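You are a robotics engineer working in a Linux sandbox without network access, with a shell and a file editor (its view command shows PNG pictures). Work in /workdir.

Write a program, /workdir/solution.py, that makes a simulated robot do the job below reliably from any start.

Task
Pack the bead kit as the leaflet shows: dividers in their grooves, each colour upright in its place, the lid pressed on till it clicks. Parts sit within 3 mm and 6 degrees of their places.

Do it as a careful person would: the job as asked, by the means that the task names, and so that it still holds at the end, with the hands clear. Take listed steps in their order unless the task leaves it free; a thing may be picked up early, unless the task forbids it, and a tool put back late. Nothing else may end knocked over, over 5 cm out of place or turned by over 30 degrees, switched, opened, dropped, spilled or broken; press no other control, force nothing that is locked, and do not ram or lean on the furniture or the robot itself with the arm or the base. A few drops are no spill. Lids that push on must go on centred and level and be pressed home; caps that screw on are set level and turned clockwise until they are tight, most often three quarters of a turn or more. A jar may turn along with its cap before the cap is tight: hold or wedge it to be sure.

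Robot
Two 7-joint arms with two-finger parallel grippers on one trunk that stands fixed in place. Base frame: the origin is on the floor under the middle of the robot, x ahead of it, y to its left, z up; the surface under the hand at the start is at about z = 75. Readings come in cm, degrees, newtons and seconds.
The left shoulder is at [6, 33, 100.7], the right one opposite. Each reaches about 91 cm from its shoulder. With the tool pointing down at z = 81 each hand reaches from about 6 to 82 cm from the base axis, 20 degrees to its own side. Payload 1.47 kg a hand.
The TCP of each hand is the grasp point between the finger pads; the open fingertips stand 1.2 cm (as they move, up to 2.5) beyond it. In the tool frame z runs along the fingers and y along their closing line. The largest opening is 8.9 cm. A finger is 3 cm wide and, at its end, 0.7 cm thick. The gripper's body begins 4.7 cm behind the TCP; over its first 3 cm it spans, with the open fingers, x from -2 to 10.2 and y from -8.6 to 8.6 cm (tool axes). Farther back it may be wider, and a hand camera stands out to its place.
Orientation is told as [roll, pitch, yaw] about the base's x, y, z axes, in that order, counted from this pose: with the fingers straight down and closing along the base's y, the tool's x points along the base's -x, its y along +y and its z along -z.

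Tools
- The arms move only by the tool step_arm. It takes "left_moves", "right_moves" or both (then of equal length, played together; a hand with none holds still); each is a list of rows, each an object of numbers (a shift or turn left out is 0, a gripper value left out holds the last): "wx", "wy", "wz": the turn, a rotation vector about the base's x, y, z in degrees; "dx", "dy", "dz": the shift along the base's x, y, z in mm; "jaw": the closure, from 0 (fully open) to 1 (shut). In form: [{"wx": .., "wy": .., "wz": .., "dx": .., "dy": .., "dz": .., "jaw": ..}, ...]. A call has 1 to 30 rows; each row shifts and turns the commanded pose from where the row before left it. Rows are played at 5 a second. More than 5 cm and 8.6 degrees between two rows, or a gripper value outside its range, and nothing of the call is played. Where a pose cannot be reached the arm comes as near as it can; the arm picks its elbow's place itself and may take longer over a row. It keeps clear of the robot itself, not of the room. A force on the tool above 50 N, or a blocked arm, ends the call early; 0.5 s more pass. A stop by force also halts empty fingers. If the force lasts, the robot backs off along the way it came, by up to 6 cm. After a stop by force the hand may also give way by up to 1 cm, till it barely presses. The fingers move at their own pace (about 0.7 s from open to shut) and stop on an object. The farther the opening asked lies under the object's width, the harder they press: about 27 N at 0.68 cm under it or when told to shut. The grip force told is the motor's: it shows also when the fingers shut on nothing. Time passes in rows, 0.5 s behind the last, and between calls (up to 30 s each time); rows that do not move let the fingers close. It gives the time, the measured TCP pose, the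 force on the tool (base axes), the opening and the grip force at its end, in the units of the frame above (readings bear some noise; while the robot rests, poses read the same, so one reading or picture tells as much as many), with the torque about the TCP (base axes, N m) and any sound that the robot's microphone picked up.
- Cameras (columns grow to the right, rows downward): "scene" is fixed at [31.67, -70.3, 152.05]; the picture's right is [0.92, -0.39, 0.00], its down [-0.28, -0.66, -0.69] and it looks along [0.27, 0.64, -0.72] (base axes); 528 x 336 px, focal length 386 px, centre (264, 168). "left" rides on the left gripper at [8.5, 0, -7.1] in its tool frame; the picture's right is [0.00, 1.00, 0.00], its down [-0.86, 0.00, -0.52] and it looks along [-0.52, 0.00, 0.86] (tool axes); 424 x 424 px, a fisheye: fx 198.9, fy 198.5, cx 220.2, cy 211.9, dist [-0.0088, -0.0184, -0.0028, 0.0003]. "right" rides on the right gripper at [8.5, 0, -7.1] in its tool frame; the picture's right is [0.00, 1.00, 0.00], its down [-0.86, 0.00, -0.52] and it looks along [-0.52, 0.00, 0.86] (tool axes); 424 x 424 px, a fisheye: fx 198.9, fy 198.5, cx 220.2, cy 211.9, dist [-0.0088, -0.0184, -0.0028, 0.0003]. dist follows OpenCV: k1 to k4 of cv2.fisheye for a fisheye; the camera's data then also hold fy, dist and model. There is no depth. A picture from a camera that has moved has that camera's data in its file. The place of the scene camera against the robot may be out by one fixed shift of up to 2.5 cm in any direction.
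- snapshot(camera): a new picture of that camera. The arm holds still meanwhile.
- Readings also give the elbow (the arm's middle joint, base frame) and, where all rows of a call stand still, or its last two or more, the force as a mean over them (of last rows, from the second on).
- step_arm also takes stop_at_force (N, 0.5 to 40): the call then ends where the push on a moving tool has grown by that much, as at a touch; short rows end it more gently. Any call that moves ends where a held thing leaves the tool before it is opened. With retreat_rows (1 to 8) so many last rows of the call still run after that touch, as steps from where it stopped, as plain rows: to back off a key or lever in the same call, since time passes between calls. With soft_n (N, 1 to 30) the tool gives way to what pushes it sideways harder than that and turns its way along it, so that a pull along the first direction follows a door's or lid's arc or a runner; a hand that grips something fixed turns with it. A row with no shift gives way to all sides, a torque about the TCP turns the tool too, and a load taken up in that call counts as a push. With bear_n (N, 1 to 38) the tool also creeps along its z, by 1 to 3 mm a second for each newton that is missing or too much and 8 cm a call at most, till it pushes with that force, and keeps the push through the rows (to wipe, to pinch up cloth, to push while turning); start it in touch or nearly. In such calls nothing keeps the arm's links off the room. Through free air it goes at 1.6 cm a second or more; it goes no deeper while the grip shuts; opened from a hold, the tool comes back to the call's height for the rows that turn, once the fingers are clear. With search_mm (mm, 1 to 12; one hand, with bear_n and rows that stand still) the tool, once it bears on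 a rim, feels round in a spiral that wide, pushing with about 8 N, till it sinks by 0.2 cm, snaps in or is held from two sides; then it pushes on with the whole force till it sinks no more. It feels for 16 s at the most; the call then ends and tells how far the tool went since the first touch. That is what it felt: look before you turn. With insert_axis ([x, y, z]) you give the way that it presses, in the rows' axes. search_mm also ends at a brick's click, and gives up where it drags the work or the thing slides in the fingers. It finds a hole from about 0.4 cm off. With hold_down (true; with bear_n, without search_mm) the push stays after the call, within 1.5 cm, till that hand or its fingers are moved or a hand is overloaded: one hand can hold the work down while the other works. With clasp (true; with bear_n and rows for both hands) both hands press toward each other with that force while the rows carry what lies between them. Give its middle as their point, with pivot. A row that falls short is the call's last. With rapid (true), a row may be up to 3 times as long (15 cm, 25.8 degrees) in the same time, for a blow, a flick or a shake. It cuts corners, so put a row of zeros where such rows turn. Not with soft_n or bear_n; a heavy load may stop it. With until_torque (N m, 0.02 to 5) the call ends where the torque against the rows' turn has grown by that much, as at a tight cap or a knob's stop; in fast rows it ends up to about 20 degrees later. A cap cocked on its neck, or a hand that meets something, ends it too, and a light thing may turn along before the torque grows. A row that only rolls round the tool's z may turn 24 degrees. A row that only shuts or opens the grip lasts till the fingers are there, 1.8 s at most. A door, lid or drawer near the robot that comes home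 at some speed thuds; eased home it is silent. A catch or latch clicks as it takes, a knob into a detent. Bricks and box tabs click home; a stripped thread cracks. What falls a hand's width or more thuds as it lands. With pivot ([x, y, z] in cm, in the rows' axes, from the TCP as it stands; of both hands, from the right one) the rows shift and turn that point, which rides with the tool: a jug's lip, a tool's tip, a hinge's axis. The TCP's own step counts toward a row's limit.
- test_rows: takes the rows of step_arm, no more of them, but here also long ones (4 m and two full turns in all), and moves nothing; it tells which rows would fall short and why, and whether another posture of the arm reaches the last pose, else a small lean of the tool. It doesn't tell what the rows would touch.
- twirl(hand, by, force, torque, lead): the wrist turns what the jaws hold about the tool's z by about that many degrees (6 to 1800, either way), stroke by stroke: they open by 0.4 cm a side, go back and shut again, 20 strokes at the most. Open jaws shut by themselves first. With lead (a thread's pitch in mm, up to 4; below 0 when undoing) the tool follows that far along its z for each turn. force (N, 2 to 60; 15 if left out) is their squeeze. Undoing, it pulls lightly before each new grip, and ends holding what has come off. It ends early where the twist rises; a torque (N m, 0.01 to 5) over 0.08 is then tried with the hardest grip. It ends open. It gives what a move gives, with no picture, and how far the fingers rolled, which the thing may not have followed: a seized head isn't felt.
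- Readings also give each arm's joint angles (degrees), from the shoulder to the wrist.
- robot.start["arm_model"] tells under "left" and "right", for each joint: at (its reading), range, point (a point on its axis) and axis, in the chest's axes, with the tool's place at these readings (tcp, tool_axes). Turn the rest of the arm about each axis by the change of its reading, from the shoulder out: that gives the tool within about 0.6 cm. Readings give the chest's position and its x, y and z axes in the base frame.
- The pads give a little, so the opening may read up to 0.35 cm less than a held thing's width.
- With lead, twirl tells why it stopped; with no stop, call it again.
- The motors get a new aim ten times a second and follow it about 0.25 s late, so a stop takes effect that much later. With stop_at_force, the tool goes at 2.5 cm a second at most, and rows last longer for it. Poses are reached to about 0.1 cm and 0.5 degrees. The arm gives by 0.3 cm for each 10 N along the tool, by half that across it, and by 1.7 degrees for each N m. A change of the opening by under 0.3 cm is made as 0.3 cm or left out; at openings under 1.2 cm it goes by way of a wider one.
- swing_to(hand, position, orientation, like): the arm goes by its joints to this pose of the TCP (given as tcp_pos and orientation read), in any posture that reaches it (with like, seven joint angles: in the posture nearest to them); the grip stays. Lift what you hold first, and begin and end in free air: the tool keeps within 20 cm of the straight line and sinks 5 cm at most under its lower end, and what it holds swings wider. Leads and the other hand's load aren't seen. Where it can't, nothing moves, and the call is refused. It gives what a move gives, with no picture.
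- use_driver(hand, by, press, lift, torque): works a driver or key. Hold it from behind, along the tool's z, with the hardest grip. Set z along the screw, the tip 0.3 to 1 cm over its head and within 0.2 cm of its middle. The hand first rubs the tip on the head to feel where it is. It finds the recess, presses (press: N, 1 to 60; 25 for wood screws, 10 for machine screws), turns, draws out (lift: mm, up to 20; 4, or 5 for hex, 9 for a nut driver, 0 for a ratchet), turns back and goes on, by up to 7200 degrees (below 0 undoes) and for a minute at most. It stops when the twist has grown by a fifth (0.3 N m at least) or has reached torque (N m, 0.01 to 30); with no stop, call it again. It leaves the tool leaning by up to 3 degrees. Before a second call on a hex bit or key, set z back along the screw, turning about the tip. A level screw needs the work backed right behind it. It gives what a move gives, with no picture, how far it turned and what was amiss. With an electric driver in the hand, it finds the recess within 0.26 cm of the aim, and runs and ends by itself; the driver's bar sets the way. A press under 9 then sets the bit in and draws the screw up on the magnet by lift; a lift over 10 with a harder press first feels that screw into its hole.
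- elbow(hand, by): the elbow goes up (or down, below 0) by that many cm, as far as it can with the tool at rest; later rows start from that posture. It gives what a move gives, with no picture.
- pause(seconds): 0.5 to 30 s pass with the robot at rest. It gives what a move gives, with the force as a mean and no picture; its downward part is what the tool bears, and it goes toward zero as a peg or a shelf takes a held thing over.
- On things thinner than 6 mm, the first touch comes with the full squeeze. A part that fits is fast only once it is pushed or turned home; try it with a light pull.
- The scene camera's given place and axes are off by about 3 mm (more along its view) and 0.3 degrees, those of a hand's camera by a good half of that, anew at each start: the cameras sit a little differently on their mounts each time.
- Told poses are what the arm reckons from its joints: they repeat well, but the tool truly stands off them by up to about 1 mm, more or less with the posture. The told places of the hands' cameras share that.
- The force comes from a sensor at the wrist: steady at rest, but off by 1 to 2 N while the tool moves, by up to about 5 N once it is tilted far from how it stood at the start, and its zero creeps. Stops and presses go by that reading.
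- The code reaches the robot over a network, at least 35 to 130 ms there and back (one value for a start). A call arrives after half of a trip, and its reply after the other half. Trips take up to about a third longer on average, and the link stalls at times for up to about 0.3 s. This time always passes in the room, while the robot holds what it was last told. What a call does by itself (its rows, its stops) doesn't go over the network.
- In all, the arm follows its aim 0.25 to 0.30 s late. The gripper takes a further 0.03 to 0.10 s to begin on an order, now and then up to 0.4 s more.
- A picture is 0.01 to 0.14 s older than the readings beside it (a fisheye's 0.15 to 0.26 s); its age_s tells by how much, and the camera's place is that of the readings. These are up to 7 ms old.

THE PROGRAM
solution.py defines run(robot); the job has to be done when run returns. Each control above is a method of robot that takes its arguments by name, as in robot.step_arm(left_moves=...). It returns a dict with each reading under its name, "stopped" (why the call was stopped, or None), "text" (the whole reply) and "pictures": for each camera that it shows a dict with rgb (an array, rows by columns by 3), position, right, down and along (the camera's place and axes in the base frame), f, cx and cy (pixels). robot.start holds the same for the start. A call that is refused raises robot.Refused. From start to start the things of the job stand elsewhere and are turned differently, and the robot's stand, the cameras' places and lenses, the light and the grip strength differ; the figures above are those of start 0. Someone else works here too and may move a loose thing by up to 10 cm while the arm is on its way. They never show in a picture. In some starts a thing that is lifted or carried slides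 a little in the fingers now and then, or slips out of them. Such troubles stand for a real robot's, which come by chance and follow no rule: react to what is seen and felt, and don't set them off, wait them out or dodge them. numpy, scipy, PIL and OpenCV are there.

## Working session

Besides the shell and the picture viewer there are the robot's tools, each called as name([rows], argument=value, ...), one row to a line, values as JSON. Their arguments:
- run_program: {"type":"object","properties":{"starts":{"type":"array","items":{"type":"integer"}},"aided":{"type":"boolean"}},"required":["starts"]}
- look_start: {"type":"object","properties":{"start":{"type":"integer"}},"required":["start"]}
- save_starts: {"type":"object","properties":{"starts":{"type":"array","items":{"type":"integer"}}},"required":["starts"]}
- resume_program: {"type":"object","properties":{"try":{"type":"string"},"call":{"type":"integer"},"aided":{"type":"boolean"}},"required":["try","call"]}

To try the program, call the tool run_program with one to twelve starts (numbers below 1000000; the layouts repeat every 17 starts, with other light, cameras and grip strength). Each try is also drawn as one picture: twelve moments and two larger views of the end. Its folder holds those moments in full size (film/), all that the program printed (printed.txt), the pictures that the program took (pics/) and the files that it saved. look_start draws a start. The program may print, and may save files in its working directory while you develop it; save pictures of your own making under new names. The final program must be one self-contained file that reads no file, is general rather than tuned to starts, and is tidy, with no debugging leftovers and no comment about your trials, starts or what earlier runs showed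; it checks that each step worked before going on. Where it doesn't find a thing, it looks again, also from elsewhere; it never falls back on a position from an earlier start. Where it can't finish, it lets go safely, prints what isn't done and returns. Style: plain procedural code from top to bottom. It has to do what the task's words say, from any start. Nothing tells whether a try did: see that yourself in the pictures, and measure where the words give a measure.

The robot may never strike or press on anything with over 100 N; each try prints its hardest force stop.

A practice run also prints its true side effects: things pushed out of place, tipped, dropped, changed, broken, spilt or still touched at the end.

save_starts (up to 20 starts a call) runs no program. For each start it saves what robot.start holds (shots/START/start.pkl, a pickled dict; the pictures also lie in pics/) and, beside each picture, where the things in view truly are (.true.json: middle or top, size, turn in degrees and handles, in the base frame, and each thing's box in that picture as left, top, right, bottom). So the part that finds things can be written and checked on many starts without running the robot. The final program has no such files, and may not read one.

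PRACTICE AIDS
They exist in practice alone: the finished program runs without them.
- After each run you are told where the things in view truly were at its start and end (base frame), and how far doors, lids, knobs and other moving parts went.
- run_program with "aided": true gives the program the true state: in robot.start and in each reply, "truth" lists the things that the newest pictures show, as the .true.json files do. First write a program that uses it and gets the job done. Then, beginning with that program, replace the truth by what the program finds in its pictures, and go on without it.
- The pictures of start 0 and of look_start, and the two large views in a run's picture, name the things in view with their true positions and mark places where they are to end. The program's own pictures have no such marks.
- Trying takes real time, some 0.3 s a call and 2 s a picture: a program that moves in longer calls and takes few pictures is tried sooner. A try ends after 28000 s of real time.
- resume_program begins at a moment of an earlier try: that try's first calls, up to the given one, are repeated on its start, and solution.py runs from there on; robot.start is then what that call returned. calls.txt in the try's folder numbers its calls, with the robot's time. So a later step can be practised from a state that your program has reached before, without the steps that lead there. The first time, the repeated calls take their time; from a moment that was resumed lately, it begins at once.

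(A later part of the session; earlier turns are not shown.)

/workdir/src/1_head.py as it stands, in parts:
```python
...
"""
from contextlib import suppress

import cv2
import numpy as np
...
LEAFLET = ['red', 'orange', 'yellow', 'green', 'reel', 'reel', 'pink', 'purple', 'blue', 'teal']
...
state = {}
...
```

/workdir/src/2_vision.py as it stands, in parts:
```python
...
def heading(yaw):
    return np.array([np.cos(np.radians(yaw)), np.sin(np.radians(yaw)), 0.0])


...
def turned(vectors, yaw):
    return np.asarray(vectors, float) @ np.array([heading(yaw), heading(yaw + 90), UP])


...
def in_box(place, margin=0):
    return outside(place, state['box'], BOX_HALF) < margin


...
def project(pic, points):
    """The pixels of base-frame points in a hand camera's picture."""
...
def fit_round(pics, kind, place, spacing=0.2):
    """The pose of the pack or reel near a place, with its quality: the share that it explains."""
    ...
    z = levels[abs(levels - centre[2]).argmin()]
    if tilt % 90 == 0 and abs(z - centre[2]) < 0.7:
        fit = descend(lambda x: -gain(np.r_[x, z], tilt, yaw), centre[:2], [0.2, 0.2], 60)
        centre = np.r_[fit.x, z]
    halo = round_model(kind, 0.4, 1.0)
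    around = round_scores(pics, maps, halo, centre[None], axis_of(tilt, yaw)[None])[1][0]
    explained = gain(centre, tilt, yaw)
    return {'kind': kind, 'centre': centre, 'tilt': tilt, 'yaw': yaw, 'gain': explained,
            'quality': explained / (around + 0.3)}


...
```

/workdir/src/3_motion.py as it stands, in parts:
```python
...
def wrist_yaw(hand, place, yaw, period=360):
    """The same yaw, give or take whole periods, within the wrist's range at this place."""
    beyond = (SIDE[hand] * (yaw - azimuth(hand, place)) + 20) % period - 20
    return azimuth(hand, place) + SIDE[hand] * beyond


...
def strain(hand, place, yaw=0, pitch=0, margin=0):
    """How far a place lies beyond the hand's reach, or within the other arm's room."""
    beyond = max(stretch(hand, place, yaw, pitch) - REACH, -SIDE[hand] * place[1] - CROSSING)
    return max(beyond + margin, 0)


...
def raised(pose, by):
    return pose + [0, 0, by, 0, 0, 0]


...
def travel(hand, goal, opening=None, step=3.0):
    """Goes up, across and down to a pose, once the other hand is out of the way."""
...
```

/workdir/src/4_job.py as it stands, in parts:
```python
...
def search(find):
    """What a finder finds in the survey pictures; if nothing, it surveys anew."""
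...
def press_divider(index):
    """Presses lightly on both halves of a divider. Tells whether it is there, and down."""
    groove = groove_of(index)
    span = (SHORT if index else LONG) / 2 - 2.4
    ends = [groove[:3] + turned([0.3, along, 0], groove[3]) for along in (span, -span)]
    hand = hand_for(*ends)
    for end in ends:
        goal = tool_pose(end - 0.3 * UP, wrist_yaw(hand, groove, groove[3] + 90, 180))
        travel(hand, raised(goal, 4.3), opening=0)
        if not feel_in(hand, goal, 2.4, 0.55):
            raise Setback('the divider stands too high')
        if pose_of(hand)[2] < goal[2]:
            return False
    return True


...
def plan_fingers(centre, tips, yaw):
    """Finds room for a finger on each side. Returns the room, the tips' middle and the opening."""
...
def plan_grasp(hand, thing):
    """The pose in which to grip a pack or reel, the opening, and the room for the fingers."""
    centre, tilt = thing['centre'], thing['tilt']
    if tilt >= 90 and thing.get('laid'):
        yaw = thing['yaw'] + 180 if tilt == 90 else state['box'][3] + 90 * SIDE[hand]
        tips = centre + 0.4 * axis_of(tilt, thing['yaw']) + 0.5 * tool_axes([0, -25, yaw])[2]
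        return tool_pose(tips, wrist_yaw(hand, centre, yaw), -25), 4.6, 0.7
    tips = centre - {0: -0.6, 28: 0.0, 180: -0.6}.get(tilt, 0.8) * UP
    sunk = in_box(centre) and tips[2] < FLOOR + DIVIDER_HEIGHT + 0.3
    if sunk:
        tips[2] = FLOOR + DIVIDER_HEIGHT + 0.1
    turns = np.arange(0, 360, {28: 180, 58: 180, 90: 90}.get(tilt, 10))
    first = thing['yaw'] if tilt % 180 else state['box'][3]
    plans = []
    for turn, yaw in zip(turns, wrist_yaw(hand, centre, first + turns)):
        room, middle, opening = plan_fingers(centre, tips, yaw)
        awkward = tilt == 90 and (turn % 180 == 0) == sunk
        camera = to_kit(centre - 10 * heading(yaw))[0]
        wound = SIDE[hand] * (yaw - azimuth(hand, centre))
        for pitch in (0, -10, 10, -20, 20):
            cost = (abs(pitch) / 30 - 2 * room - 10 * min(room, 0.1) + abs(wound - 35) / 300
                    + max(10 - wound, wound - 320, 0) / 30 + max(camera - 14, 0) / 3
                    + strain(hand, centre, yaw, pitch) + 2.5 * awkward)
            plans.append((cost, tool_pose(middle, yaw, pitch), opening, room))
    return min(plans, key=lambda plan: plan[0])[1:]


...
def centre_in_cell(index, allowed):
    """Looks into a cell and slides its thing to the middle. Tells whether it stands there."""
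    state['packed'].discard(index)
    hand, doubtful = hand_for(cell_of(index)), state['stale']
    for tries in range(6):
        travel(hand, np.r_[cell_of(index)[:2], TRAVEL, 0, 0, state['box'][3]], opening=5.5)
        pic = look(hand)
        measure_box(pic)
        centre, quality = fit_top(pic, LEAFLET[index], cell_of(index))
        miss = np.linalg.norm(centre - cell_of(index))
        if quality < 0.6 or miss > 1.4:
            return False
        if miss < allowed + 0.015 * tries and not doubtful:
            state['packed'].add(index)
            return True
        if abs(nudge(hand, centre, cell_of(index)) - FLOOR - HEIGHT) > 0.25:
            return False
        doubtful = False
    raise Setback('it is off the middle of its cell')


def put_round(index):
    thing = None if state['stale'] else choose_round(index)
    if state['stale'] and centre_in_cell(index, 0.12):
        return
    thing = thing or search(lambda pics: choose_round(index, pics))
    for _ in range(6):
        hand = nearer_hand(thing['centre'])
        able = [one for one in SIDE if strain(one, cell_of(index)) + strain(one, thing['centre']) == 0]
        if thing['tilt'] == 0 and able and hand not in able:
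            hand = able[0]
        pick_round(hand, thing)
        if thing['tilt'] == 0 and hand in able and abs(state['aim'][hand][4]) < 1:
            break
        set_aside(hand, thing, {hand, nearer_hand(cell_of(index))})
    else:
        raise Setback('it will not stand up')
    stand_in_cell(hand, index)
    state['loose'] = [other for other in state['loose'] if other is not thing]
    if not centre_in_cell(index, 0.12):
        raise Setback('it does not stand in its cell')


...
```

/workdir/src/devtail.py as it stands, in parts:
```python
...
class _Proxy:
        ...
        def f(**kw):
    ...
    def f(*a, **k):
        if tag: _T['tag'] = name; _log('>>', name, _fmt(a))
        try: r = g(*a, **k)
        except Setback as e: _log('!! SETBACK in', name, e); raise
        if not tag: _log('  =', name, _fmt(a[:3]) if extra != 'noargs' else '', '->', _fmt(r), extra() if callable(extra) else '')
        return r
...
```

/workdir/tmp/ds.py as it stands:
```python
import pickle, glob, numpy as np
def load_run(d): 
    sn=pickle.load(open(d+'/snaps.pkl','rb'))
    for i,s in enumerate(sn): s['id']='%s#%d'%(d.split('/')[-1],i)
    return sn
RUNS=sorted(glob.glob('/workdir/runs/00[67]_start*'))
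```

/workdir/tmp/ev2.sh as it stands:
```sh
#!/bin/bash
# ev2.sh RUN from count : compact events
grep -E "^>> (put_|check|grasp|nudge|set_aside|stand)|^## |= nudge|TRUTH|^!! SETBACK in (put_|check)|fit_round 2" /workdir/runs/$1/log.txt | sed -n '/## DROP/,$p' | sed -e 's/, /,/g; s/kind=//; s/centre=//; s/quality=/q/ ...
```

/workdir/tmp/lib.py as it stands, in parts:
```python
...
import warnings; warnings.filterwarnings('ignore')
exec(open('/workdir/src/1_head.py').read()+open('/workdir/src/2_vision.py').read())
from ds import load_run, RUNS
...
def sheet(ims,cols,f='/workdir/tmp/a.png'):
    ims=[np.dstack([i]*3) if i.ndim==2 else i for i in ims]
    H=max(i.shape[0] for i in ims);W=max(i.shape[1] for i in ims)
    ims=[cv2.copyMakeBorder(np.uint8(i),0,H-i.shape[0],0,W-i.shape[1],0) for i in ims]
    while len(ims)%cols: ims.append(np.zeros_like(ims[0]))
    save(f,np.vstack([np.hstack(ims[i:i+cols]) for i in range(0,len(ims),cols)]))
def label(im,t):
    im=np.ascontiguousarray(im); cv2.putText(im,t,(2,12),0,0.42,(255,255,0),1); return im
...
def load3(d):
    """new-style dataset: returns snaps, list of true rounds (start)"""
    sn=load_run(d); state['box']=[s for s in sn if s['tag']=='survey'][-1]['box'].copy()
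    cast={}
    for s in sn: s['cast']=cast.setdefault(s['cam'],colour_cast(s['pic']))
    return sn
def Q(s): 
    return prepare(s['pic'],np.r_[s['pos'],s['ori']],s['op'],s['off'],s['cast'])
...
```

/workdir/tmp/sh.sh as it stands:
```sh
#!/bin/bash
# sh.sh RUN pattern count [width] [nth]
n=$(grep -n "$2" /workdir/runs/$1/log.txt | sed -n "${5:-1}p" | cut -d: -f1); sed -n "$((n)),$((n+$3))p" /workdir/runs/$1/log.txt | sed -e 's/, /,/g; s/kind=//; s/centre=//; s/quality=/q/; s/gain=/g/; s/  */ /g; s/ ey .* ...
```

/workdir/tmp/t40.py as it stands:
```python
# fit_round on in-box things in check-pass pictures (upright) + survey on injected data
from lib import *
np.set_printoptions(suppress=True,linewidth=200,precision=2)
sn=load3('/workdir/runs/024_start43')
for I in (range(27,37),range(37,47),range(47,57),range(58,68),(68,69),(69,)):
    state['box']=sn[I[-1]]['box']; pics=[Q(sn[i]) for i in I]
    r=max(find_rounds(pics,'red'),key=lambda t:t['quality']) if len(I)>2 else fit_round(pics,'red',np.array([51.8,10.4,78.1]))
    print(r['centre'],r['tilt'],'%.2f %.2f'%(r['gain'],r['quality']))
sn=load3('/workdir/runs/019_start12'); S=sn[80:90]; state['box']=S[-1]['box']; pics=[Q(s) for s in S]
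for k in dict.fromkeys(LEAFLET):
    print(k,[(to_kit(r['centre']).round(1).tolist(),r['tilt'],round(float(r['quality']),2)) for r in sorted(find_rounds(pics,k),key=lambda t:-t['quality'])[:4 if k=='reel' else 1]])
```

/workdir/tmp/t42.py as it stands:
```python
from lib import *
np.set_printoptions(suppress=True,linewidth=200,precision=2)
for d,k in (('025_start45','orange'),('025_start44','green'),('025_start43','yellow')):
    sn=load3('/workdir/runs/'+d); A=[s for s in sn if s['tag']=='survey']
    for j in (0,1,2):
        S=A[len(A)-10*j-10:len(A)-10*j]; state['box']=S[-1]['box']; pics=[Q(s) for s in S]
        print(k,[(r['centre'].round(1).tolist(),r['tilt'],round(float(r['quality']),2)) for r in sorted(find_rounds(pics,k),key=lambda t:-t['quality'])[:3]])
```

```bash
cd /workdir/tmp; ./ev2.sh 026_start57 1 30; ./sh.sh 026_start57 ">> grasp_round" 30 150 3
```

```text
## DROP at [-5.21 -0.97 85.29]
!! put_round injected drop
>> put_round (0) | pack [42.0,9.7,79.2] 39.0 76
 {red [41.99 9.61 79.22] tilt=90 yaw=178.61 g18.21 q0.88} [16.42 14.28 14.12 18.38 13.7 ] GRASP NUDGE
 {red [42.04 9.66 79.22] tilt=90 yaw=178.53 g17.82 q0.89} [16.42 14.19 14.08 18.1 13.51] GRASP NUDGE | short divider [49.1,7.5,77.6] 0.0 0 | short divider [49.1,2.6,77.6] 0.0 0 | pack [42.1,9.7,79.1] 35.0 73
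 {red [42.05 9.66 79.22] tilt=90 yaw=179.67 g17.64 q0.87} [16.22 14.27 13.99 17.83 13.39] GRASP NUDGE
 {red [42.07 9.63 79.22] tilt=90 yaw=178.20 g17.77 q0.89} [16.24 14.28 13.95 17.99 13.54] GRASP NUDGE
 {red [42.05 9.66 79.22] tilt=90 yaw=178.42 g17.74 q0.89} [16.21 14.07 13.9 18.02 13.49] GRASP NUDGE
!! put_round it gives no hold
>> put_round (0)
 {red [42.05 9.72 79.22] tilt=90 yaw=178.96 g18.10 q0.87} [16.47 14.53 14.23 18.31 13.63] GRASP NUDGE
 {red [42.06 9.67 79.22] tilt=90 yaw=177.54 g17.65 q0.89} [15.85 14.01 13.66 17.87 13.25] GRASP NUDGE
 {red [42.08 9.66 79.22] tilt=90 yaw=177.34 g17.71 q0.89} [15.96 13.9 13.73 17.98 13.33]
>> grasp_round (left,{red [41.99 9.61 79.22] tilt=90 yaw=178.61 g18.21 q0.88})
 = plan_grasp -> ([41.98 9.28 80.88 0. 0. -1.39],3.95,-0.36) 
 442 l [42.12,9.62,84.91] [0.0,-0.3,-0.3] F [-0.3,-0.1,0.1] op 0.0 
 443 l [42.1,9.64,84.6] [0.0,-0.3,-0.3] F [-0.2,-0.2,0.1] op 0.0 
 445 l [42.13,9.63,83.49] [0.0,-0.3,-0.3] F [-0.2,0.2,0.7] op 0.0 TOUCH 
 446 l [42.14,9.62,83.49] [0.0,-0.3,-0.3] F [-1.3,1.0,4.2] op 0.0 
 452 l [40.88,9.63,83.28] [0.0,-0.4,-0.3] F [1.0,0.5,2.8] op 0.0 
 453 l [40.83,9.62,84.9] [0.0,-0.3,-0.3] F [-0.2,-0.2,-0.1] op 0.0 
 = nudge (left,[41.99 9.61 79.22],[40.79 9.61 79.22]) -> 80.82 
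 = plan_grasp -> ([41.98 9.28 80.88 0. 0. -1.39],3.95,-0.36) 
 455 l [42.16,21.55,85.85] [0.0,-0.3,-1.3] F [-0.2,-0.3,0.0] op 4.55 
 snap 41 left
 457 l [41.87,9.2,85.0] [0.0,-0.3,-1.3] F [-0.3,-0.2,-0.2] op 4.55 
 snap 42 left
 = fit_round 2 {red [42.04 9.66 79.22] tilt=90 yaw=178.53 g17.82 q0.89} [16.42 14.19 14.08 18.1 13.51]
 = fit_round 1 {red [42.05 9.67 79.22] tilt=90 yaw=175.99 g12.01 q0.91} [11.24 10.12 9.09 12.23 9.23]
 = plan_grasp -> ([42.03 9.33 80.88 0. 0. -1.47],3.95,-0.41) 
>> grasp_round (left,{red [42.04 9.66 79.22] tilt=90 yaw=178.53 g17.82 q0.89})
 = plan_grasp -> ([42.03 9.33 80.88 0. 0. -1.47],3.95,-0.41) 
 460 l [41.94,9.66,84.85] [0.0,-0.4,-0.6] F [-0.6,-0.3,0.2] op 0.0 
 461 l [41.95,9.64,84.55] [0.0,-0.3,-0.6] F [-0.2,-0.4,0.3] op 0.0 
 462 l [42.01,9.62,83.48] [0.0,-0.3,-0.6] F [-0.2,-0.2,0.5] op 0.0 TOUCH 
 464 l [41.97,9.58,83.5] [0.0,-0.4,-0.6] F [-0.5,0.9,4.3] op 0.0 
 469 l [40.75,9.59,83.25] [0.0,-0.4,-0.6] F [0.2,0.3,2.7] op 0.0 
 470 l [40.62,9.63,84.94] [0.0,-0.4,-0.6] F [-0.4,-0.4,0.1] op 0.0 
 = nudge (left,[42.04 9.66 79.22],[40.84 9.66 79.22]) -> 80.79 
 = plan_grasp -> ([42.03 9.33 80.88 0. 0. -1.47],3.95,-0.41) 
 472 l [42.22,21.66,85.98] [0.2,0.1,-1.2] F [-0.1,-0.1,-0.1] op 4.64 
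 snap 43 left
 TRUTH short divider [49.1,7.5,77.6] 0.0 0
 TRUTH short divider [49.1,2.6,77.6] 0.0 0
```

View /workdir/runs/026_start57/film.png

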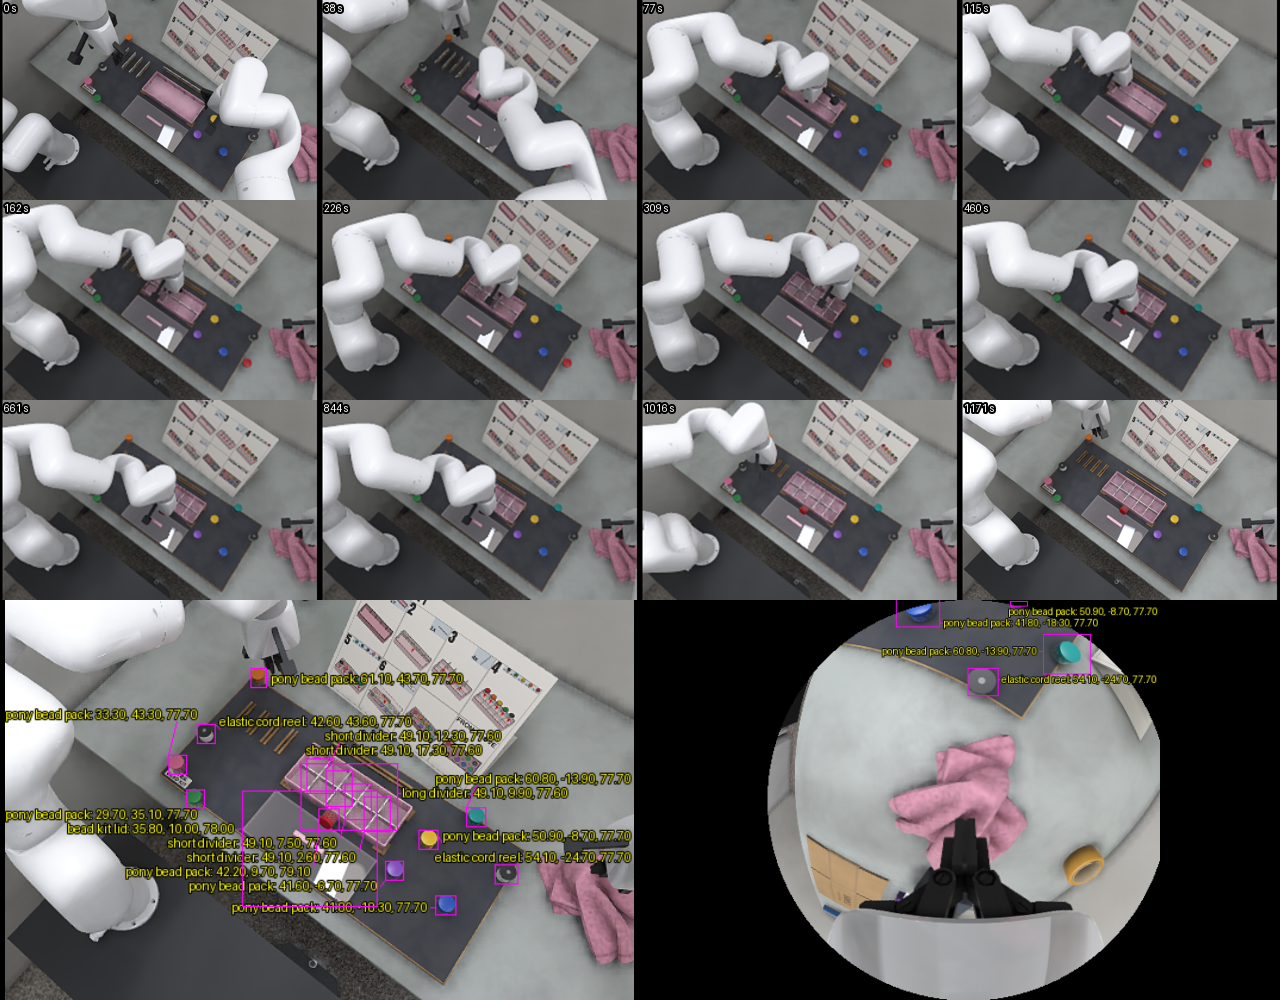

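```bash
cd /workdir/tmp; ./ev2.sh 026_start46 1 70 130; echo; ./ev2.sh 026_start53 1 34 130
```

```text
## DROP at [ 3.82 -0.56 85.38]
!! put_round injected drop
>> put_round (0) | pack [67.2,-10.6,78.2] 96.0 90
 {red [ 67.14 -10.7 78.2 ] tilt=90 yaw=186.10 g10.03 q0.79} [ 7.76 6.9 6.91 10.16 8.7 ] GRASP NUDGE | pack [65.8,-10.6,78.2] 96.0 90
 {red [ 65.98 -10.7 78.2 ] tilt=90 yaw=185.26 g9.74 q0.81} [6.11 5.73 6.52 9.81 8.03]
 {red [ 66.08 -10.75 78.2 ] tilt=90 yaw=183.84 g7.68 q0.82} [3.25 3.61 4.65 7.81 6.18] GRASP ASIDE | pack [64.2,-32.1,77.8] 1.0 90
 {red [ 64.45 -32.32 77.8 ] tilt=90 yaw=93.41 g17.99 q0.94} [12.15 10.7 12.24 18.03 12.39] GRASP ASIDE | pack [64.3,-32.6,77.7] -52.0 0
 {red [ 64.4 -32.75 77.7 ] tilt=0 yaw=-6.20 g17.36 q0.91} [17.37 13.98 12.43 14.59 11.96] GRASP
>> stand_in_cell (right,0) | pack [66.4,-0.3,82.4] -22.0 0 | short divider [63.9,-2.5,77.6] 0.0 0 | pack [66.4,-0.1,78.1] -22.0 0 NUDGE
>> put_round (1)
 {orange [55.05 10.72 77.7 ] tilt=0 yaw=15.32 g20.19 q0.92} [20.2 15.89 14.61 16.97 13.99] GRASP
## DROP at [ 0.86 7.14 85.43]
!! put_round injected drop
>> put_round (1) | pack [67.0,-5.5,78.1] -108.0 0 NUDGE | pack [66.4,-5.0,78.1] -108.0 0
>> put_round (2)
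 {yellow [ 70.59 -28.6 77.7 ] tilt=0 yaw=12.45 g20.10 q0.94} [20.1 16.09 14.58 16.87 13.74] GRASP
## DROP at [ 4.1 -7.84 85.29]
!! put_round injected drop
>> put_round (2) | short divider [63.9,-17.2,77.6] 0.0 0 | pack [67.3,-20.3,78.1] -127.0 0
 {yellow [ 67.33 -20.5 78.1 ] tilt=0 yaw=18.08 g16.81 q0.91} [16.82 12.6 12.36 13.51 11.88] GRASP NUDGE | pack [66.4,-19.6,78.1] -127.0 0
 {yellow [ 66.53 -19.7 78.1 ] tilt=0 yaw=5.49 g18.28 q0.92} [18.28 14.61 12.9 14.28 12.63]
 {yellow [ 66.51 -19.72 78.1 ] tilt=0 yaw=18.85 g17.51 q0.91} [17.49 13.77 12.41 13.86 12.2 ] GRASP
>> stand_in_cell (right,2) | pack [66.4,-9.9,82.1] -126.0 0 | pack [66.4,-9.9,78.1] -126.0 0 NUDGE
>> put_round (3)
 {green [47.01 18.78 77.7 ] tilt=0 yaw=18.61 g16.78 q0.92} [16.78 13.47 12.24 14.19 11.39] GRASP ASIDE | pack [48.2,8.9,77.7] -97.0 0
 {green [48.29 8.8 77.7 ] tilt=0 yaw=13.07 g18.76 q0.93} [18.78 15.15 13.86 15.98 12.25] GRASP
## DROP at [-4.49 4.17 85.31]
!! put_round injected drop
>> put_round (3) | pack [61.5,-4.3,78.2] -89.0 90
 {green [61.57 -4.4 78.2 ] tilt=90 yaw=-1.38 g2.57 q0.47} [-3.02 -0.03 2.53 3.4 3.27]
!! put_round it is not where it was
>> put_round (3)
 {green [61.57 -4.4 78.2 ] tilt=90 yaw=-1.29 g3.09 q0.53} [-2.11 0.51 2.8 3.9 3.6 ] GRASP ASIDE | pack [70.2,-28.1,77.8] 1.0 90
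 {green [ 70.42 -28.48 77.8 ] tilt=90 yaw=92.72 g15.86 q0.91} [10.76 9.43 10.27 15.86 10.89]

## DROP at [ 3.82 -4.96 85.33]
!! put_round injected drop
>> put_round (0) | pack [55.6,0.5,78.2] 90.0 90
 {red [55.67 0.44 78.2 ] tilt=90 yaw=178.57 g6.29 q0.74} [1.93 2.6 3.78 6.33 5.37] GRASP ASIDE | short divider [53.9,2.5,77.6] 0.0 0 | pack [44.0,23.8,77.8] 180.0 90
 {red [43.89 23.88 77.8 ] tilt=90 yaw=271.98 g17.57 q0.93} [12.12 10.77 12.19 17.57 12.06] GRASP ASIDE | pack [43.9,24.1,77.7] -120.0 0
 {red [43.86 24.09 77.7 ] tilt=0 yaw=4.32 g18.67 q0.94} [18.67 14.9 13.6 15.67 12.4 ] GRASP
>> stand_in_cell (left,0) | pack [56.5,14.7,82.4] -140.0 0 | pack [56.4,14.8,78.1] -142.0 0 NUDGE
>> put_round (1)
 {orange [35.75 32.07 77.7 ] tilt=0 yaw=-0.74 g19.13 q0.94} [19.14 17.71 16.25 16.05 13.18] GRASP
## DROP at [ 0.17 7.35 85.44]
!! put_round injected drop
>> put_round (1) | short divider [53.9,12.5,77.6] 0.0 0 | pack [56.5,15.1,78.1] -140.0 0 | pack [57.0,9.7,78.2] 99.0 90 NUDGE | pack [56.3,10.0,78.2] 99.0 90
>> put_round (2)
 {yellow [ 57.24 -14.24 77.7 ] tilt=0 yaw=14.18 g19.26 q0.92} [19.3 15.53 14.12 16.1 13.65] GRASP
## DROP at [ 2.85 -9.58 85.25]
!! put_round injected drop
```

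```bash
cd /workdir/tmp; grep -n "SETBACK" ../runs/026_start46/log.txt | head -3; ./sh.sh 026_start46 ">> put_divider (3)" 60 130
```

```text
234:!! SETBACK in put_divider the divider is not in its grooves
362:!! SETBACK in put_round injected drop
574:!! SETBACK in put_round injected drop
>> put_divider (3)
 = find_dividers ((pic3,pic4,pic5,pic6,pic7,pic9,pic10,pic11,pic12,pic13),9.70) -> ([67.03 8.43 78.2 90.01],[67.03 12.48 78.2 90.0
 = plan_divider ([67.02 16.38 78.2 ],180.01,[ 64.03 -12.32 78.6 ]) -> (left,0.01,-10,-2.30) 
 208 r [66.52,-7.14,88.05] [0.1,-0.1,-0.1] F [0.1,-0.4,-0.3] op 0.0 
 211 r [57.98,-35.01,93.99] [0.1,0.2,-60.1] F [-0.3,-0.2,-0.1] op 0.0 
 214 l [64.32,16.3,85.09] [0.1,-10.1,-0.1] F [-0.6,0.2,0.2] op 1.78 
 215 l [64.33,16.37,83.24] [0.0,-10.1,0.0] F [-0.6,0.6,0.5] op 1.78 
 snap 20 left
 TRUTH short divider [64.0,-7.4,77.6] 0.0 0
 = fit_outline -> ([66.98 16.55 78.2 90.17],1.00) 
 216 l [64.25,16.5,82.12] [0.0,-10.1,0.0] F [-0.2,0.3,0.5] op 1.78 
 217 l [64.24,16.59,81.79] [0.0,-10.2,0.0] F [-0.2,0.5,0.5] op 1.78 
 218 l [64.3,16.46,81.37] [-0.4,-9.9,0.6] F [-0.6,0.4,0.5] op 1.78 
 220 l [64.26,16.5,79.81] [-0.4,-9.9,0.6] F [-0.6,0.1,0.2] op 1.78 
 221 l [64.27,16.53,79.84] [-0.3,-9.7,0.6] F [-0.4,0.4,0.3] op 0.24 
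 223 l [64.29,16.55,85.22] [-0.3,-9.7,0.6] F [-0.4,0.4,0.2] op 0.24 
 228 l [61.22,-12.28,85.23] [-0.3,-9.7,0.6] F [-0.5,0.4,0.5] op 0.24 
 snap 21 left
 TRUTH short divider [63.9,-12.3,82.6] 0.0 0
 = fit_outline -> ([63.87 -9.87 79.8 0.05],1.00) 
 = fit_outline -> ([ 63.95 -12.32 78.6 0.05],1.00) 
>> feel_in (left,[ 61.2 -12.32 80.23 0. -10. 0.05],3.60,0.90)
 229 l [61.27,-12.32,84.7] [0.2,-9.9,0.0] F [-0.5,0.3,0.4] op 0.24 
 230 l [61.17,-12.3,84.39] [0.1,-10.0,0.0] F [-0.7,0.4,0.3] op 0.24 
 231 l [61.22,-12.28,83.92] [0.0,-10.3,0.0] F [-0.4,0.5,0.5] op 0.24 
 235 l [61.2,-12.37,80.25] [0.0,-10.3,0.0] F [-0.6,0.1,1.1] op 0.24 TOUCH 
 236 l [61.2,-12.37,80.25] [0.0,-10.3,0.0] F [-0.8,0.2,0.4] op 1.47 
>> press_divider (3)
 238 l [61.18,-12.39,87.97] [0.0,-10.2,0.0] F [-0.5,0.1,0.2] op 1.47 
 242 l [58.01,34.96,94.0] [-0.1,0.2,59.9] F [-0.4,0.0,0.1] op 1.47 
 245 r [61.46,-12.08,85.08] [-0.1,0.1,0.1] F [0.3,-0.2,0.0] op 0.0 
>> feel_in (right,[ 61.42 -12.02 80.76 0. 0. 0.05],2.40,0.55)
 246 r [61.38,-11.97,84.05] [-0.1,0.1,0.0] F [-0.1,0.2,-0.3] op 0.0 
 247 r [61.44,-12.1,83.6] [0.3,-0.1,0.0] F [0.0,0.0,0.1] op 0.0 
 248 r [61.42,-11.95,83.21] [-0.1,0.1,0.0] F [0.0,0.4,-0.3] op 0.0 
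 251 r [61.41,-11.92,80.54] [0.0,0.1,0.1] F [0.6,2.5,0.2] op 0.0 
!! SETBACK in put_divider the divider is not in its grooves
>> let_go (right)
 252 r [61.43,-11.96,80.49] [0.1,0.1,0.1] F [-0.7,2.1,0.1] op 0.8 
 254 r [61.44,-11.99,86.09] [0.0,0.1,0.1] F [-0.1,0.0,-0.2] op 0.8 
>> put_divider (3)
>> press_divider (3)
 255 r [61.45,-11.97,85.14] [0.0,0.1,0.1] F [-0.2,0.3,-0.4] op 0.0 
>> feel_in (right,[ 61.42 -12.02 80.76 0. 0. 0.05],2.40,0.55)
 256 r [61.4,-12.03,84.03] [0.0,0.1,0.1] F [0.0,-0.1,0.0] op 0.0 
 257 r [61.41,-12.03,83.61] [0.0,0.1,0.1] F [0.0,-0.2,-0.3] op 0.0 
 258 r [61.39,-12.02,83.27] [-0.3,-0.3,0.1] F [-0.1,-0.1,-0.4] op 0.0 
 261 r [61.38,-11.89,80.88] [-0.2,-0.3,0.0] F [0.3,0.5,-0.4] op 0.0 TOUCH 
 262 r [61.41,-11.9,85.02] [-0.2,-0.3,0.0] F [-0.1,-0.1,0.0] op 0.0 
 264 r [66.31,-11.99,85.09] [0.0,0.0,0.1] F [-0.1,0.0,0.1] op 0.0 
>> feel_in (right,[ 66.32 -12.02 80.76 0. 0. 0.05],2.40,0.55)
 265 r [66.34,-12.02,83.95] [0.0,0.1,0.1] F [-0.3,-0.1,0.2] op 0.0 
 266 r [66.32,-11.99,83.57] [0.0,0.0,0.1] F [0.2,0.0,0.1] op 0.0 
 267 r [66.31,-12.09,83.16] [0.0,0.1,0.1] F [-0.3,0.1,0.2] op 0.0 
 270 r [66.32,-11.93,80.94] [0.0,0.1,0.1] F [0.2,0.3,0.0] op 0.0 TOUCH 
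>> put_divider (4)
>> survey (right,0)
 271 r [66.4,-11.96,84.97] [0.0,0.0,0.1] F [-0.2,0.1,-0.3] op 0.0 
 273 r [59.85,-13.87,92.94] [0.1,-0.2,-15.4] F [0.0,0.2,0.0] op 0.0 
 snap 22 right
 TRUTH long divider [64.0,-10.1,77.6] -90.0 0
```

```bash
cd /workdir/tmp; ./ev2.sh 026_start46 35 40 130; echo; ./ev2.sh 026_start53 16 16 130
```

```text
 {yellow [ 70.59 -28.6 77.7 ] tilt=0 yaw=12.45 g20.10 q0.94} [20.1 16.09 14.58 16.87 13.74] GRASP
## DROP at [ 4.1 -7.84 85.29]
!! put_round injected drop
>> put_round (2) | short divider [63.9,-17.2,77.6] 0.0 0 | pack [67.3,-20.3,78.1] -127.0 0
 {yellow [ 67.33 -20.5 78.1 ] tilt=0 yaw=18.08 g16.81 q0.91} [16.82 12.6 12.36 13.51 11.88] GRASP NUDGE | pack [66.4,-19.6,78.1] -127.0 0
 {yellow [ 66.53 -19.7 78.1 ] tilt=0 yaw=5.49 g18.28 q0.92} [18.28 14.61 12.9 14.28 12.63]
 {yellow [ 66.51 -19.72 78.1 ] tilt=0 yaw=18.85 g17.51 q0.91} [17.49 13.77 12.41 13.86 12.2 ] GRASP
>> stand_in_cell (right,2) | pack [66.4,-9.9,82.1] -126.0 0 | pack [66.4,-9.9,78.1] -126.0 0 NUDGE
>> put_round (3)
 {green [47.01 18.78 77.7 ] tilt=0 yaw=18.61 g16.78 q0.92} [16.78 13.47 12.24 14.19 11.39] GRASP ASIDE | pack [48.2,8.9,77.7] -97.0 0
 {green [48.29 8.8 77.7 ] tilt=0 yaw=13.07 g18.76 q0.93} [18.78 15.15 13.86 15.98 12.25] GRASP
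## DROP at [-4.49 4.17 85.31]
!! put_round injected drop
>> put_round (3) | pack [61.5,-4.3,78.2] -89.0 90
 {green [61.57 -4.4 78.2 ] tilt=90 yaw=-1.38 g2.57 q0.47} [-3.02 -0.03 2.53 3.4 3.27]
!! put_round it is not where it was
>> put_round (3)
 {green [61.57 -4.4 78.2 ] tilt=90 yaw=-1.29 g3.09 q0.53} [-2.11 0.51 2.8 3.9 3.6 ] GRASP ASIDE | pack [70.2,-28.1,77.8] 1.0 90
 {green [ 70.42 -28.48 77.8 ] tilt=90 yaw=92.72 g15.86 q0.91} [10.76 9.43 10.27 15.86 10.89] GRASP ASIDE | pack [70.5,-28.7,77.7] -78.0 0
 {green [ 70.54 -28.85 77.7 ] tilt=0 yaw=10.92 g18.22 q0.93} [18.23 14.7 13.47 15.39 11.9 ]

>> stand_in_cell (left,0) | pack [56.5,14.7,82.4] -140.0 0 | pack [56.4,14.8,78.1] -142.0 0 NUDGE
>> put_round (1)
 {orange [35.75 32.07 77.7 ] tilt=0 yaw=-0.74 g19.13 q0.94} [19.14 17.71 16.25 16.05 13.18] GRASP
## DROP at [ 0.17 7.35 85.44]
!! put_round injected drop
>> put_round (1) | short divider [53.9,12.5,77.6] 0.0 0 | pack [56.5,15.1,78.1] -140.0 0 | pack [57.0,9.7,78.2] 99.0 90 NUDGE | pack [56.3,10.0,78.2] 99.0 90
>> put_round (2)
 {yellow [ 57.24 -14.24 77.7 ] tilt=0 yaw=14.18 g19.26 q0.92} [19.3 15.53 14.12 16.1 13.65]
```

```bash
cd /workdir/tmp; cat > ev2.sh <<'E'
#!/bin/bash
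# ev2.sh RUN from count : compact events (counted in output lines)
grep -E "^>> (put_|check|grasp|nudge|set_aside|stand)|^## |= nudge|TRUTH|^!! SETBACK in (put_|check)|fit_round 2" /workdir/runs/$1/log.txt | sed -n '/## DROP/,$p' | sed -e 's/, /,/g; s/kind=//; s/centre=//; s/quality=/q/; s/gain=/g/; s/  */ /g; s/TRUTH pony bead/T/; s/TRUTH elastic cord/T/; s/TRUTH/T/; s/SETBACK in //; s/ = nudge/>> nudge/; s/\(>> grasp_round\|>> set_aside\|>> nudge\).*/\1/; s/ = fit_round 2//' | cut -c1-${4:-110} | tr '\n' '~' | sed 's/~>> grasp_round/ GRASP/g; s/~>> nudge/ NUDGE/g; s/~>> set_aside/ ASIDE/g; s/~ T / | /g' | tr '~' '\n' | sed -n "${2:-1},$((${2:-1}+${3:-50}))p" 
E
./ev2.sh 026_start46 32 24 130; echo; ./ev2.sh 026_start53 18 8 130
```

```text
>> put_round (3)
 {green [61.57 -4.4 78.2 ] tilt=90 yaw=-1.29 g3.09 q0.53} [-2.11 0.51 2.8 3.9 3.6 ] GRASP ASIDE | pack [70.2,-28.1,77.8] 1.0 90
 {green [ 70.42 -28.48 77.8 ] tilt=90 yaw=92.72 g15.86 q0.91} [10.76 9.43 10.27 15.86 10.89] GRASP ASIDE | pack [70.5,-28.7,77.7] -78.0 0
 {green [ 70.54 -28.85 77.7 ] tilt=0 yaw=10.92 g18.22 q0.93} [18.23 14.7 13.47 15.39 11.9 ] GRASP
>> stand_in_cell (right,3) | pack [66.4,-14.7,82.4] -48.0 0 | pack [66.4,-14.9,78.1] -47.0 0 NUDGE | pack [66.5,-14.7,78.1] -47.0 0
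>> put_round (4)
 {reel [ 53.81 -42.86 77.7 ] tilt=0 yaw=20.30 g9.08 q1.42} [ 9.1 6.36 5.38 -0.06 1.05] GRASP
## DROP at [ 2.31 -10.15 85.49]
!! put_round injected drop
>> put_round (4) | reel [66.5,-19.2,78.1] -28.0 0 NUDGE | reel [66.3,-19.7,78.1] -28.0 0
>> put_round (5)
 {reel [61.85 25.66 77.7 ] tilt=0 yaw=16.53 g18.43 q1.18} [18.42 15.53 13.98 8.24 10.15] GRASP
## DROP at [-2.45 12.79 85.44]
!! put_round injected drop
>> put_round (5) | reel [61.5,0.2,78.2] -180.0 90
 {reel [61.6 0.12 78.2 ] tilt=90 yaw=91.03 g14.27 q0.60} [ 3.59 5.12 8.51 14.59 2.68] GRASP
!! put_round the fingers missed it
>> put_round (5) | reel [62.4,0.3,78.2] 0.0 90
 {reel [62.65 0.22 78.2 ] tilt=90 yaw=262.31 g12.88 q0.51} [ 2.21 5.58 7.67 13.12 1.2 ] GRASP NUDGE | reel [61.4,-0.7,78.2] -180.0 90
 {reel [61.49 -0.68 78.2 ] tilt=90 yaw=272.94 g12.01 q0.47} [ 2.66 7.1 8.52 12.82 1.41]
 {reel [61.75 -0.73 78.2 ] tilt=90 yaw=266.46 g10.29 q0.43} [ 3.52 7.4 7.77 10.37 2.36]
!! put_round it is not where it was
>> put_round (5)
 {reel [47.67 20.3 77.8 ] tilt=90 yaw=163.16 g6.76 q0.44} [-1.46 3.53 6.33 7.22 -2.09]
!! put_round it is not where it was

 {yellow [56.92 -4.15 78.1 ] tilt=0 yaw=9.57 g16.26 q0.92} [16.28 12.89 11.69 12.32 11.42] GRASP
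>> stand_in_cell (right,2) | pack [56.3,5.0,82.3] 161.0 0 | pack [56.3,5.1,78.1] 161.0 0 NUDGE
>> put_round (3)
 {green [36.47 22.49 77.7 ] tilt=0 yaw=24.24 g17.39 q0.92} [17.41 16.5 12.76 14.88 11.95] GRASP
## DROP at [-6.09 4.81 85.28]
!! put_round injected drop
>> put_round (3) | pack [47.1,11.3,79.2] -80.0 83
 {green [47.24 11.27 79.22] tilt=90 yaw=180.75 g15.20 q0.84} [12.55 10.78 10.83 15.27 10.23] GRASP NUDGE
 {green [47.22 11.32 79.22] tilt=90 yaw=179.53 g15.78 q0.87} [13.48 11.48 11.43 15.78 10.72] GRASP NUDGE | pack [47.2,11.4,79.1] -76.0 80
```

```bash
cd /workdir/tmp; cat t39.py; python t39.py | cut -c1-200; n=$(grep -n "reel.*61.6 .*0.12" ../runs/026_start46/log.txt | head -1 | cut -d: -f1); sed -n "$n,$((n+16))p" ../runs/026_start46/log.txt | sed -e 's/, /,/g; s/ ey .* j7 [-0-9.]*//' | cut -c1-150
```

```text
import re,glob,sys,numpy as np
# slip events: time since grip, way travelled, where it landed
for d in sorted(sum([glob.glob('/workdir/runs/'+a+'_*') for a in sys.argv[1:]],[])):
    try: L=open(d+'/log.txt').read().split('\n')
    except: continue
    R=lambda l:re.match(r'   (\d+) [lr] \[([^\]]*)\] \[[^\]]*\] F \[([^\]]*)\] op (\S+)',l)
    for i,l in enumerate(L):
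        if 'left the tool' in l:
            m=R(l); p=np.array(m[2].split(','),float); step=[x for x in L[:i] if x.startswith('>> put_')][-1][3:]
            prev=[R(x) for x in L[:i] if R(x)]; k=len(prev)-1; w=float(prev[k][4])
            while abs(float(prev[k-1][4])-w)<.15: k-=1
            g=np.array(prev[k][2].split(','),float)
            T=[x.strip()[6:] for x in L[i:i+60] if 'TRUTH' in x][:2]
            print(d[-11:],step,'dt',int(m[1])-int(prev[k][1]),'moved',(p-g).round(1),'from',g[:2].round(1),T)
  = fit_round 2 {kind=reel centre=[61.6   0.12 78.2 ] tilt=90 yaw=91.03 gain=14.27 quality=0.60} [ 3.59  5.12  8.51 14.59  2.68]
  = fit_round 1 {kind=reel centre=[61.54  0.04 78.2 ] tilt=90 yaw=88.68 gain=9.92 quality=0.66} [ 2.83  3.79  6.27 10.16  1.91]
  = plan_grasp  -> ([61.73  0.12 81.16  0.    0.   91.03],3.65,0.09) 
>> grasp_round (left,{kind=reel centre=[61.6   0.12 78.2 ] tilt=90 yaw=91.03 gain=14.27 quality=0.60})
  = plan_grasp  -> ([61.73  0.12 81.16  0.    0.   91.03],3.65,0.09) 
   1256 l [61.65,-0.0,84.86] [-0.3,0.0,91.1] F [-0.6,1.0,-0.8] op 3.67   
   1258 l [61.65,0.01,84.85] [-0.3,0.0,91.1] F [-0.3,1.1,-0.9] op 3.67   
>> feel_in (left,[61.73  0.12 81.16  0.    0.   91.03],2.60,0.55,0)
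   1259 l [61.73,0.12,84.44] [-0.3,0.0,91.1] F [-0.5,1.1,-0.7] op 3.64   
   1260 l [61.76,0.06,84.03] [0.4,0.2,91.1] F [-0.8,1.4,-0.8] op 3.67   
   1261 l [61.73,0.13,83.6] [0.1,-0.2,91.1] F [-0.5,1.3,-0.9] op 3.67   
   1263 l [61.75,0.08,81.47] [0.2,-0.2,91.1] F [-0.6,1.4,-0.3] op 3.67  TOUCH 
   1264 l [61.95,-0.02,82.18] [-0.3,0.0,91.1] F [-1.0,1.7,7.7] op 0.0   
!! SETBACK in grasp_round the fingers missed it
!! SETBACK in pick_round the fingers missed it
!! SETBACK in put_round the fingers missed it
>> let_go (left)
```

```bash
cd /workdir/tmp; python t39.py 009 011 012 013 015 016 017 018 019 023 024 025 026| cut -c1-220; ls ../runs | wc -l; grep -l "left the tool" ../runs/*/log.txt | wc -l
```

```text
012_start11 put_in_cell (left, {kind=green centre=[45.63 28.08 77.7 ] tilt=0 yaw=-5.89 gain=17.96 quality=0.91}, 3) dt 2 moved [ 3.6 -4.1  4.3] from [45.7 28.1] ['pony bead pack [46.0, 27.9, 77.7] -125.0 0', 'pony bead p
012_start11 put_in_cell (right, {kind=reel centre=[ 58.98 -23.49  77.7 ] tilt=0 yaw=8.46 gain=13.60 quality=1.35}, 4) dt 3 moved [ 4.2 13.8  4.5] from [ 58.9 -23.5] ['elastic cord reel [61.5, -14.6, 77.7] 130.0 0', 'elas
/015_start5 put_divider ((0, 7.35), 9.70) dt 1 moved [0.  0.  4.1] from [61.9 28.5] ['short divider [59.1, 17.3, 82.6] 0.0 0', 'short divider [59.0, 17.3, 77.6] 0.0 0']
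/015_start8 put_round (0) dt 6 moved [-24.3  16.    2. ] from [ 67.2 -30. ] ['pony bead pack [43.1, -14.0, 77.7] -108.0 0']
023_start17 put_divider (1) dt 1 moved [-0.  -0.   3.8] from [67.1  8.4] ['short divider [64.0, -2.6, 82.4] 0.0 0']
023_start17 put_round (1) dt 3 moved [-4.5 -8.6  4.6] from [56.4 25.2] ['pony bead pack [53.6, 19.8, 77.7] 125.0 0']
023_start30 put_round (8) dt 8 moved [-7.3  8.6  6.8] from [ 69.8 -29.7] ['pony bead pack [63.6, -21.1, 77.8] -87.0 90']
023_start33 put_divider (3) dt 1 moved [-0.1 -0.   3.9] from [57.  26.5] ['short divider [54.0, -2.4, 82.6] 0.0 0']
63
7
```

```bash
cd /workdir/tmp; cat > t43.py <<'E'
# single-view tilt check in cells, on logged fit_top pictures
from lib import *
import re,os,time
from multiprocessing import Pool
cv2.setNumThreads(1)
def one(d):
    sn=load3(d); L=open(d+'/log.txt').read().split('\n'); out=[]; n=0; done=set()
    for l in L:
        m=re.search(r'= fit_top \(pic(\d+), (\w+), \[([^\]]*)\]\) -> \(\[([^\]]*)\], (\S+)\)',l)
        if not m or float(m[5])<0.6: continue
        s=sn[int(m[1])]; c=np.array(m[4].split(),float); state['box']=s['box']
        if np.linalg.norm(c-np.array(m[3].split(),float))>1.4: continue
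        T=[t for t in s['truth'] if 'centre' in t and ('reel' in t['name'] or 'pack' in t['name'])]
        t=min(T,key=lambda t:np.linalg.norm(c-t['centre'])); key=(m[3][:4],m[2],t['tilt'])
        if key in done: continue
        done.add(key); n+=1
        r=fit_round([Q(s)],m[2],c,0.4)
        if r['tilt']!=0 or t['tilt']>5: out.append('%s#%s t%d/%d top%s q%.2f %s'%(m[2],m[1],r['tilt'],t['tilt'],m[5],r['quality'],np.round([f[0] for f in state['fits']],1).tolist()))
    return d[-11:]+' n%d '%n+' | '.join(out)
if __name__=='__main__':
    D=[d for pat in sys.argv[1:] for d in sorted(glob.glob('/workdir/runs/'+pat)) if os.path.exists(d+'/snaps.pkl')]
    with Pool(2) as p:
        for o in p.imap(one,D): print(o)
E
time python t43.py '023_*' '02[56]_*' | cut -c1-420
```

```text
023_start17 n13 
023_start20 n14 
023_start24 n13 
023_start26 n17 
023_start27 n14 
023_start30 n18 
023_start31 n16 
023_start32 n13 
023_start33 n18 
025_start43 n3 
025_start44 n3 
025_start45 n1 
026_start46 n5 
026_start53 n4 orange#48 t90/90 top0.80 q0.72 [0.7, 1.2, 2.2, 3.4, 2.9]
026_start57 n0 
real	0m24.703s
user	0m46.031s
sys	0m1.394s
```

```bash
cd /workdir/tmp; cat > t44.py <<'E'
from lib import *
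ims=[]
for d in ('011_start4','023_start33','026_start46'):
    sn=load_run('/workdir/runs/'+d); k=0
    for i,s in enumerate(sn):
        for t in s['truth']:
            if 'reel' in t['name'] and t.get('tilt',0)>60 and k<8:
                p=s['pic']; p['axes']=np.array([p['right'],p['down'],p['along']]); c=np.array(t['centre']); v=np.array(p['position'])-c; dist=np.linalg.norm(v)
                ax=heading(t['yaw']-90); cs=v@ax/dist
                u=project(p,c).astype(int); w=int(3*199/dist)
                if dist>32 or abs(cs)<.3 or np.hypot(*(u-212))>185 or u[1]>300: continue
                k+=1; ims.append(label(cv2.resize(p['rgb'][max(u[1]-w,0):u[1]+w,max(u[0]-w,0):u[0]+w],(130,130),interpolation=cv2.INTER_CUBIC),'%s#%d %.1f'%(d[-2:],i,cs)))
sheet(ims,8)
E
python t44.py
```

```text
(no output)
```

View /workdir/tmp/a.png

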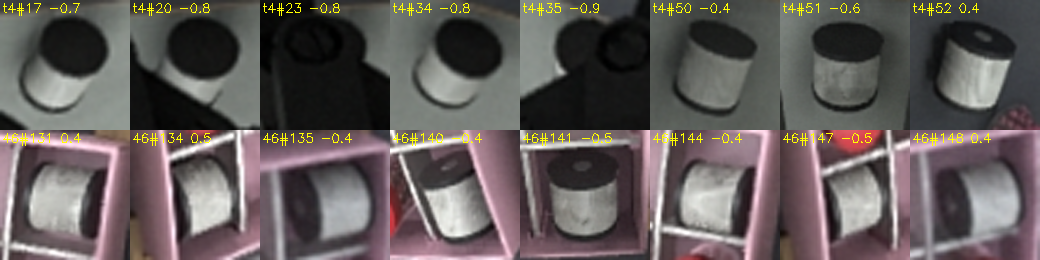

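```bash
cd /workdir; python - <<'E'
import re
p='src/4_job.py'; s=open(p).read()
def rep(a,b):
    global s
    assert s.count(a)==1,(a,s.count(a)); s=s.replace(a,b)
rep("""turned([0.3, along, 0], groove[3]) for along""","""along * heading(groove[3] + 90) for along""")
rep("""wrist_yaw(hand, groove, groove[3] + 90, 180))
        travel(hand, raised(goal, 4.3)""","""wrist_yaw(hand, groove, groove[3], 180))
        travel(hand, raised(goal, 4.3)""")
rep("""    for turn, yaw in zip(turns, wrist_yaw(hand, centre, first + turns)):
        room, middle, opening = plan_fingers(centre, tips, yaw)
        awkward = tilt == 90 and (turn % 180 == 0) == sunk
""","""    for turn, shift in product(turns, (0, 0.9, -0.9)):
        yaw, by_ends = wrist_yaw(hand, centre, first + turn), tilt == 90 and turn % 180 != 0
        if sunk and not by_ends and tilt == 90:
            continue
        room, middle, opening = plan_fingers(centre, tips + shift * heading(yaw), yaw)
""")
rep("""+ strain(hand, centre, yaw, pitch) + 2.5 * awkward)""","""+ strain(hand, centre, yaw, pitch) + 2.5 * by_ends + 2 * abs(shift))""")
rep("""        if thing['tilt'] == 0 and hand in able and abs(state['aim'][hand][4]) < 1:
""","""        square = abs(state['aim'][hand][4]) < 1 and abs(state['held'][0]) < 0.6
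        if thing['tilt'] == 0 and hand in able and square:
""")
rep("""        if quality < 0.6 or miss > 1.4:
""","""        if quality < 0.6 or miss > 1.4 or fit_round([pic], LEAFLET[index], centre, 0.4)['tilt']:
""")
open(p,'w').write(s)
p='src/1_head.py'; s=open(p).read()
rep("from contextlib import suppress\n","from contextlib import suppress\nfrom itertools import product\n")
open(p,'w').write(s)
p='src/2_vision.py'; s=open(p).read()
rep("""'quality': explained / (around + 0.3)}""","""'quality': explained / (around + 0.3) * (1.4 if in_box(centre) else 1)}""")
open(p,'w').write(s)
E
cd tmp; python t40.py; python t42.py
```

```text
[51.4  10.25 78.86] 180 5.54 0.81
[51.55 10.13 78.1 ] 180 5.35 0.69
[51.16 10.1  78.86] 180 5.72 0.90
[51.48 10.27 78.87] 180 5.75 0.83
[51.64 10.08 78.1 ] 180 3.54 0.71
[51.74  9.5  78.97] 180 2.61 0.87
red [([2.6, 9.8, 78.1], 0, 1.11)]
orange [([2.5, 4.9, 78.1], 0, 1.18)]
yellow [([2.5, -0.1, 78.1], 0, 1.21)]
green [([2.4, -4.9, 78.1], 0, 1.13)]
reel [([-2.4, 9.6, 78.1], 0, 1.23), ([-2.4, 9.6, 78.1], 0, 1.23), ([-2.4, 9.6, 78.1], 0, 1.22), ([2.3, -9.7, 78.1], 0, 1.04)]
pink [([-2.4, 4.9, 78.1], 0, 1.21)]
purple [([-2.5, -0.0, 78.1], 0, 1.25)]
blue [([-2.4, -4.9, 78.1], 0, 1.2)]
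teal [([-2.7, -9.8, 78.1], 0, 1.08)]
orange [([66.7, 14.2, 78.1], 180, 0.97), ([67.3, 15.0, 79.2], 180, 0.06), ([65.5, 14.5, 78.1], 180, -0.18)]
orange [([66.8, 14.2, 78.1], 180, 1.02), ([66.1, 14.0, 78.1], 180, 0.21), ([73.7, 10.0, 77.7], 180, -0.64)]
orange [([66.7, 14.2, 78.1], 180, 0.96), ([65.5, 14.1, 78.1], 180, -0.11), ([67.5, 15.4, 79.1], 180, -0.16)]
green [([57.1, -2.3, 81.1], 0, 1.01), ([58.4, -2.0, 80.0], 0, 0.12), ([59.3, -3.0, 79.1], 180, -0.03)]
green [([57.1, -2.3, 81.2], 0, 1.08), ([57.3, -2.3, 80.9], 0, 0.45), ([59.2, -7.2, 77.7], 180, -1.66)]
green [([57.2, -2.3, 81.2], 0, 1.06), ([59.2, -2.0, 79.1], 180, -0.07), ([59.5, -5.0, 77.7], 180, -0.21)]
yellow [([51.4, -9.5, 78.2], 90, 0.96), ([51.3, -9.5, 78.2], 90, 0.96), ([29.2, 32.3, 76.5], 180, -4.78)]
yellow [([51.3, -9.4, 78.2], 90, 0.93), ([51.2, -9.6, 78.2], 90, 0.85), ([55.4, 8.1, 77.7], 180, -3.79)]
yellow [([51.4, -9.4, 78.2], 90, 0.98), ([51.3, -9.5, 78.2], 90, 0.75), ([28.6, 32.4, 76.5], 180, -4.58)]
```

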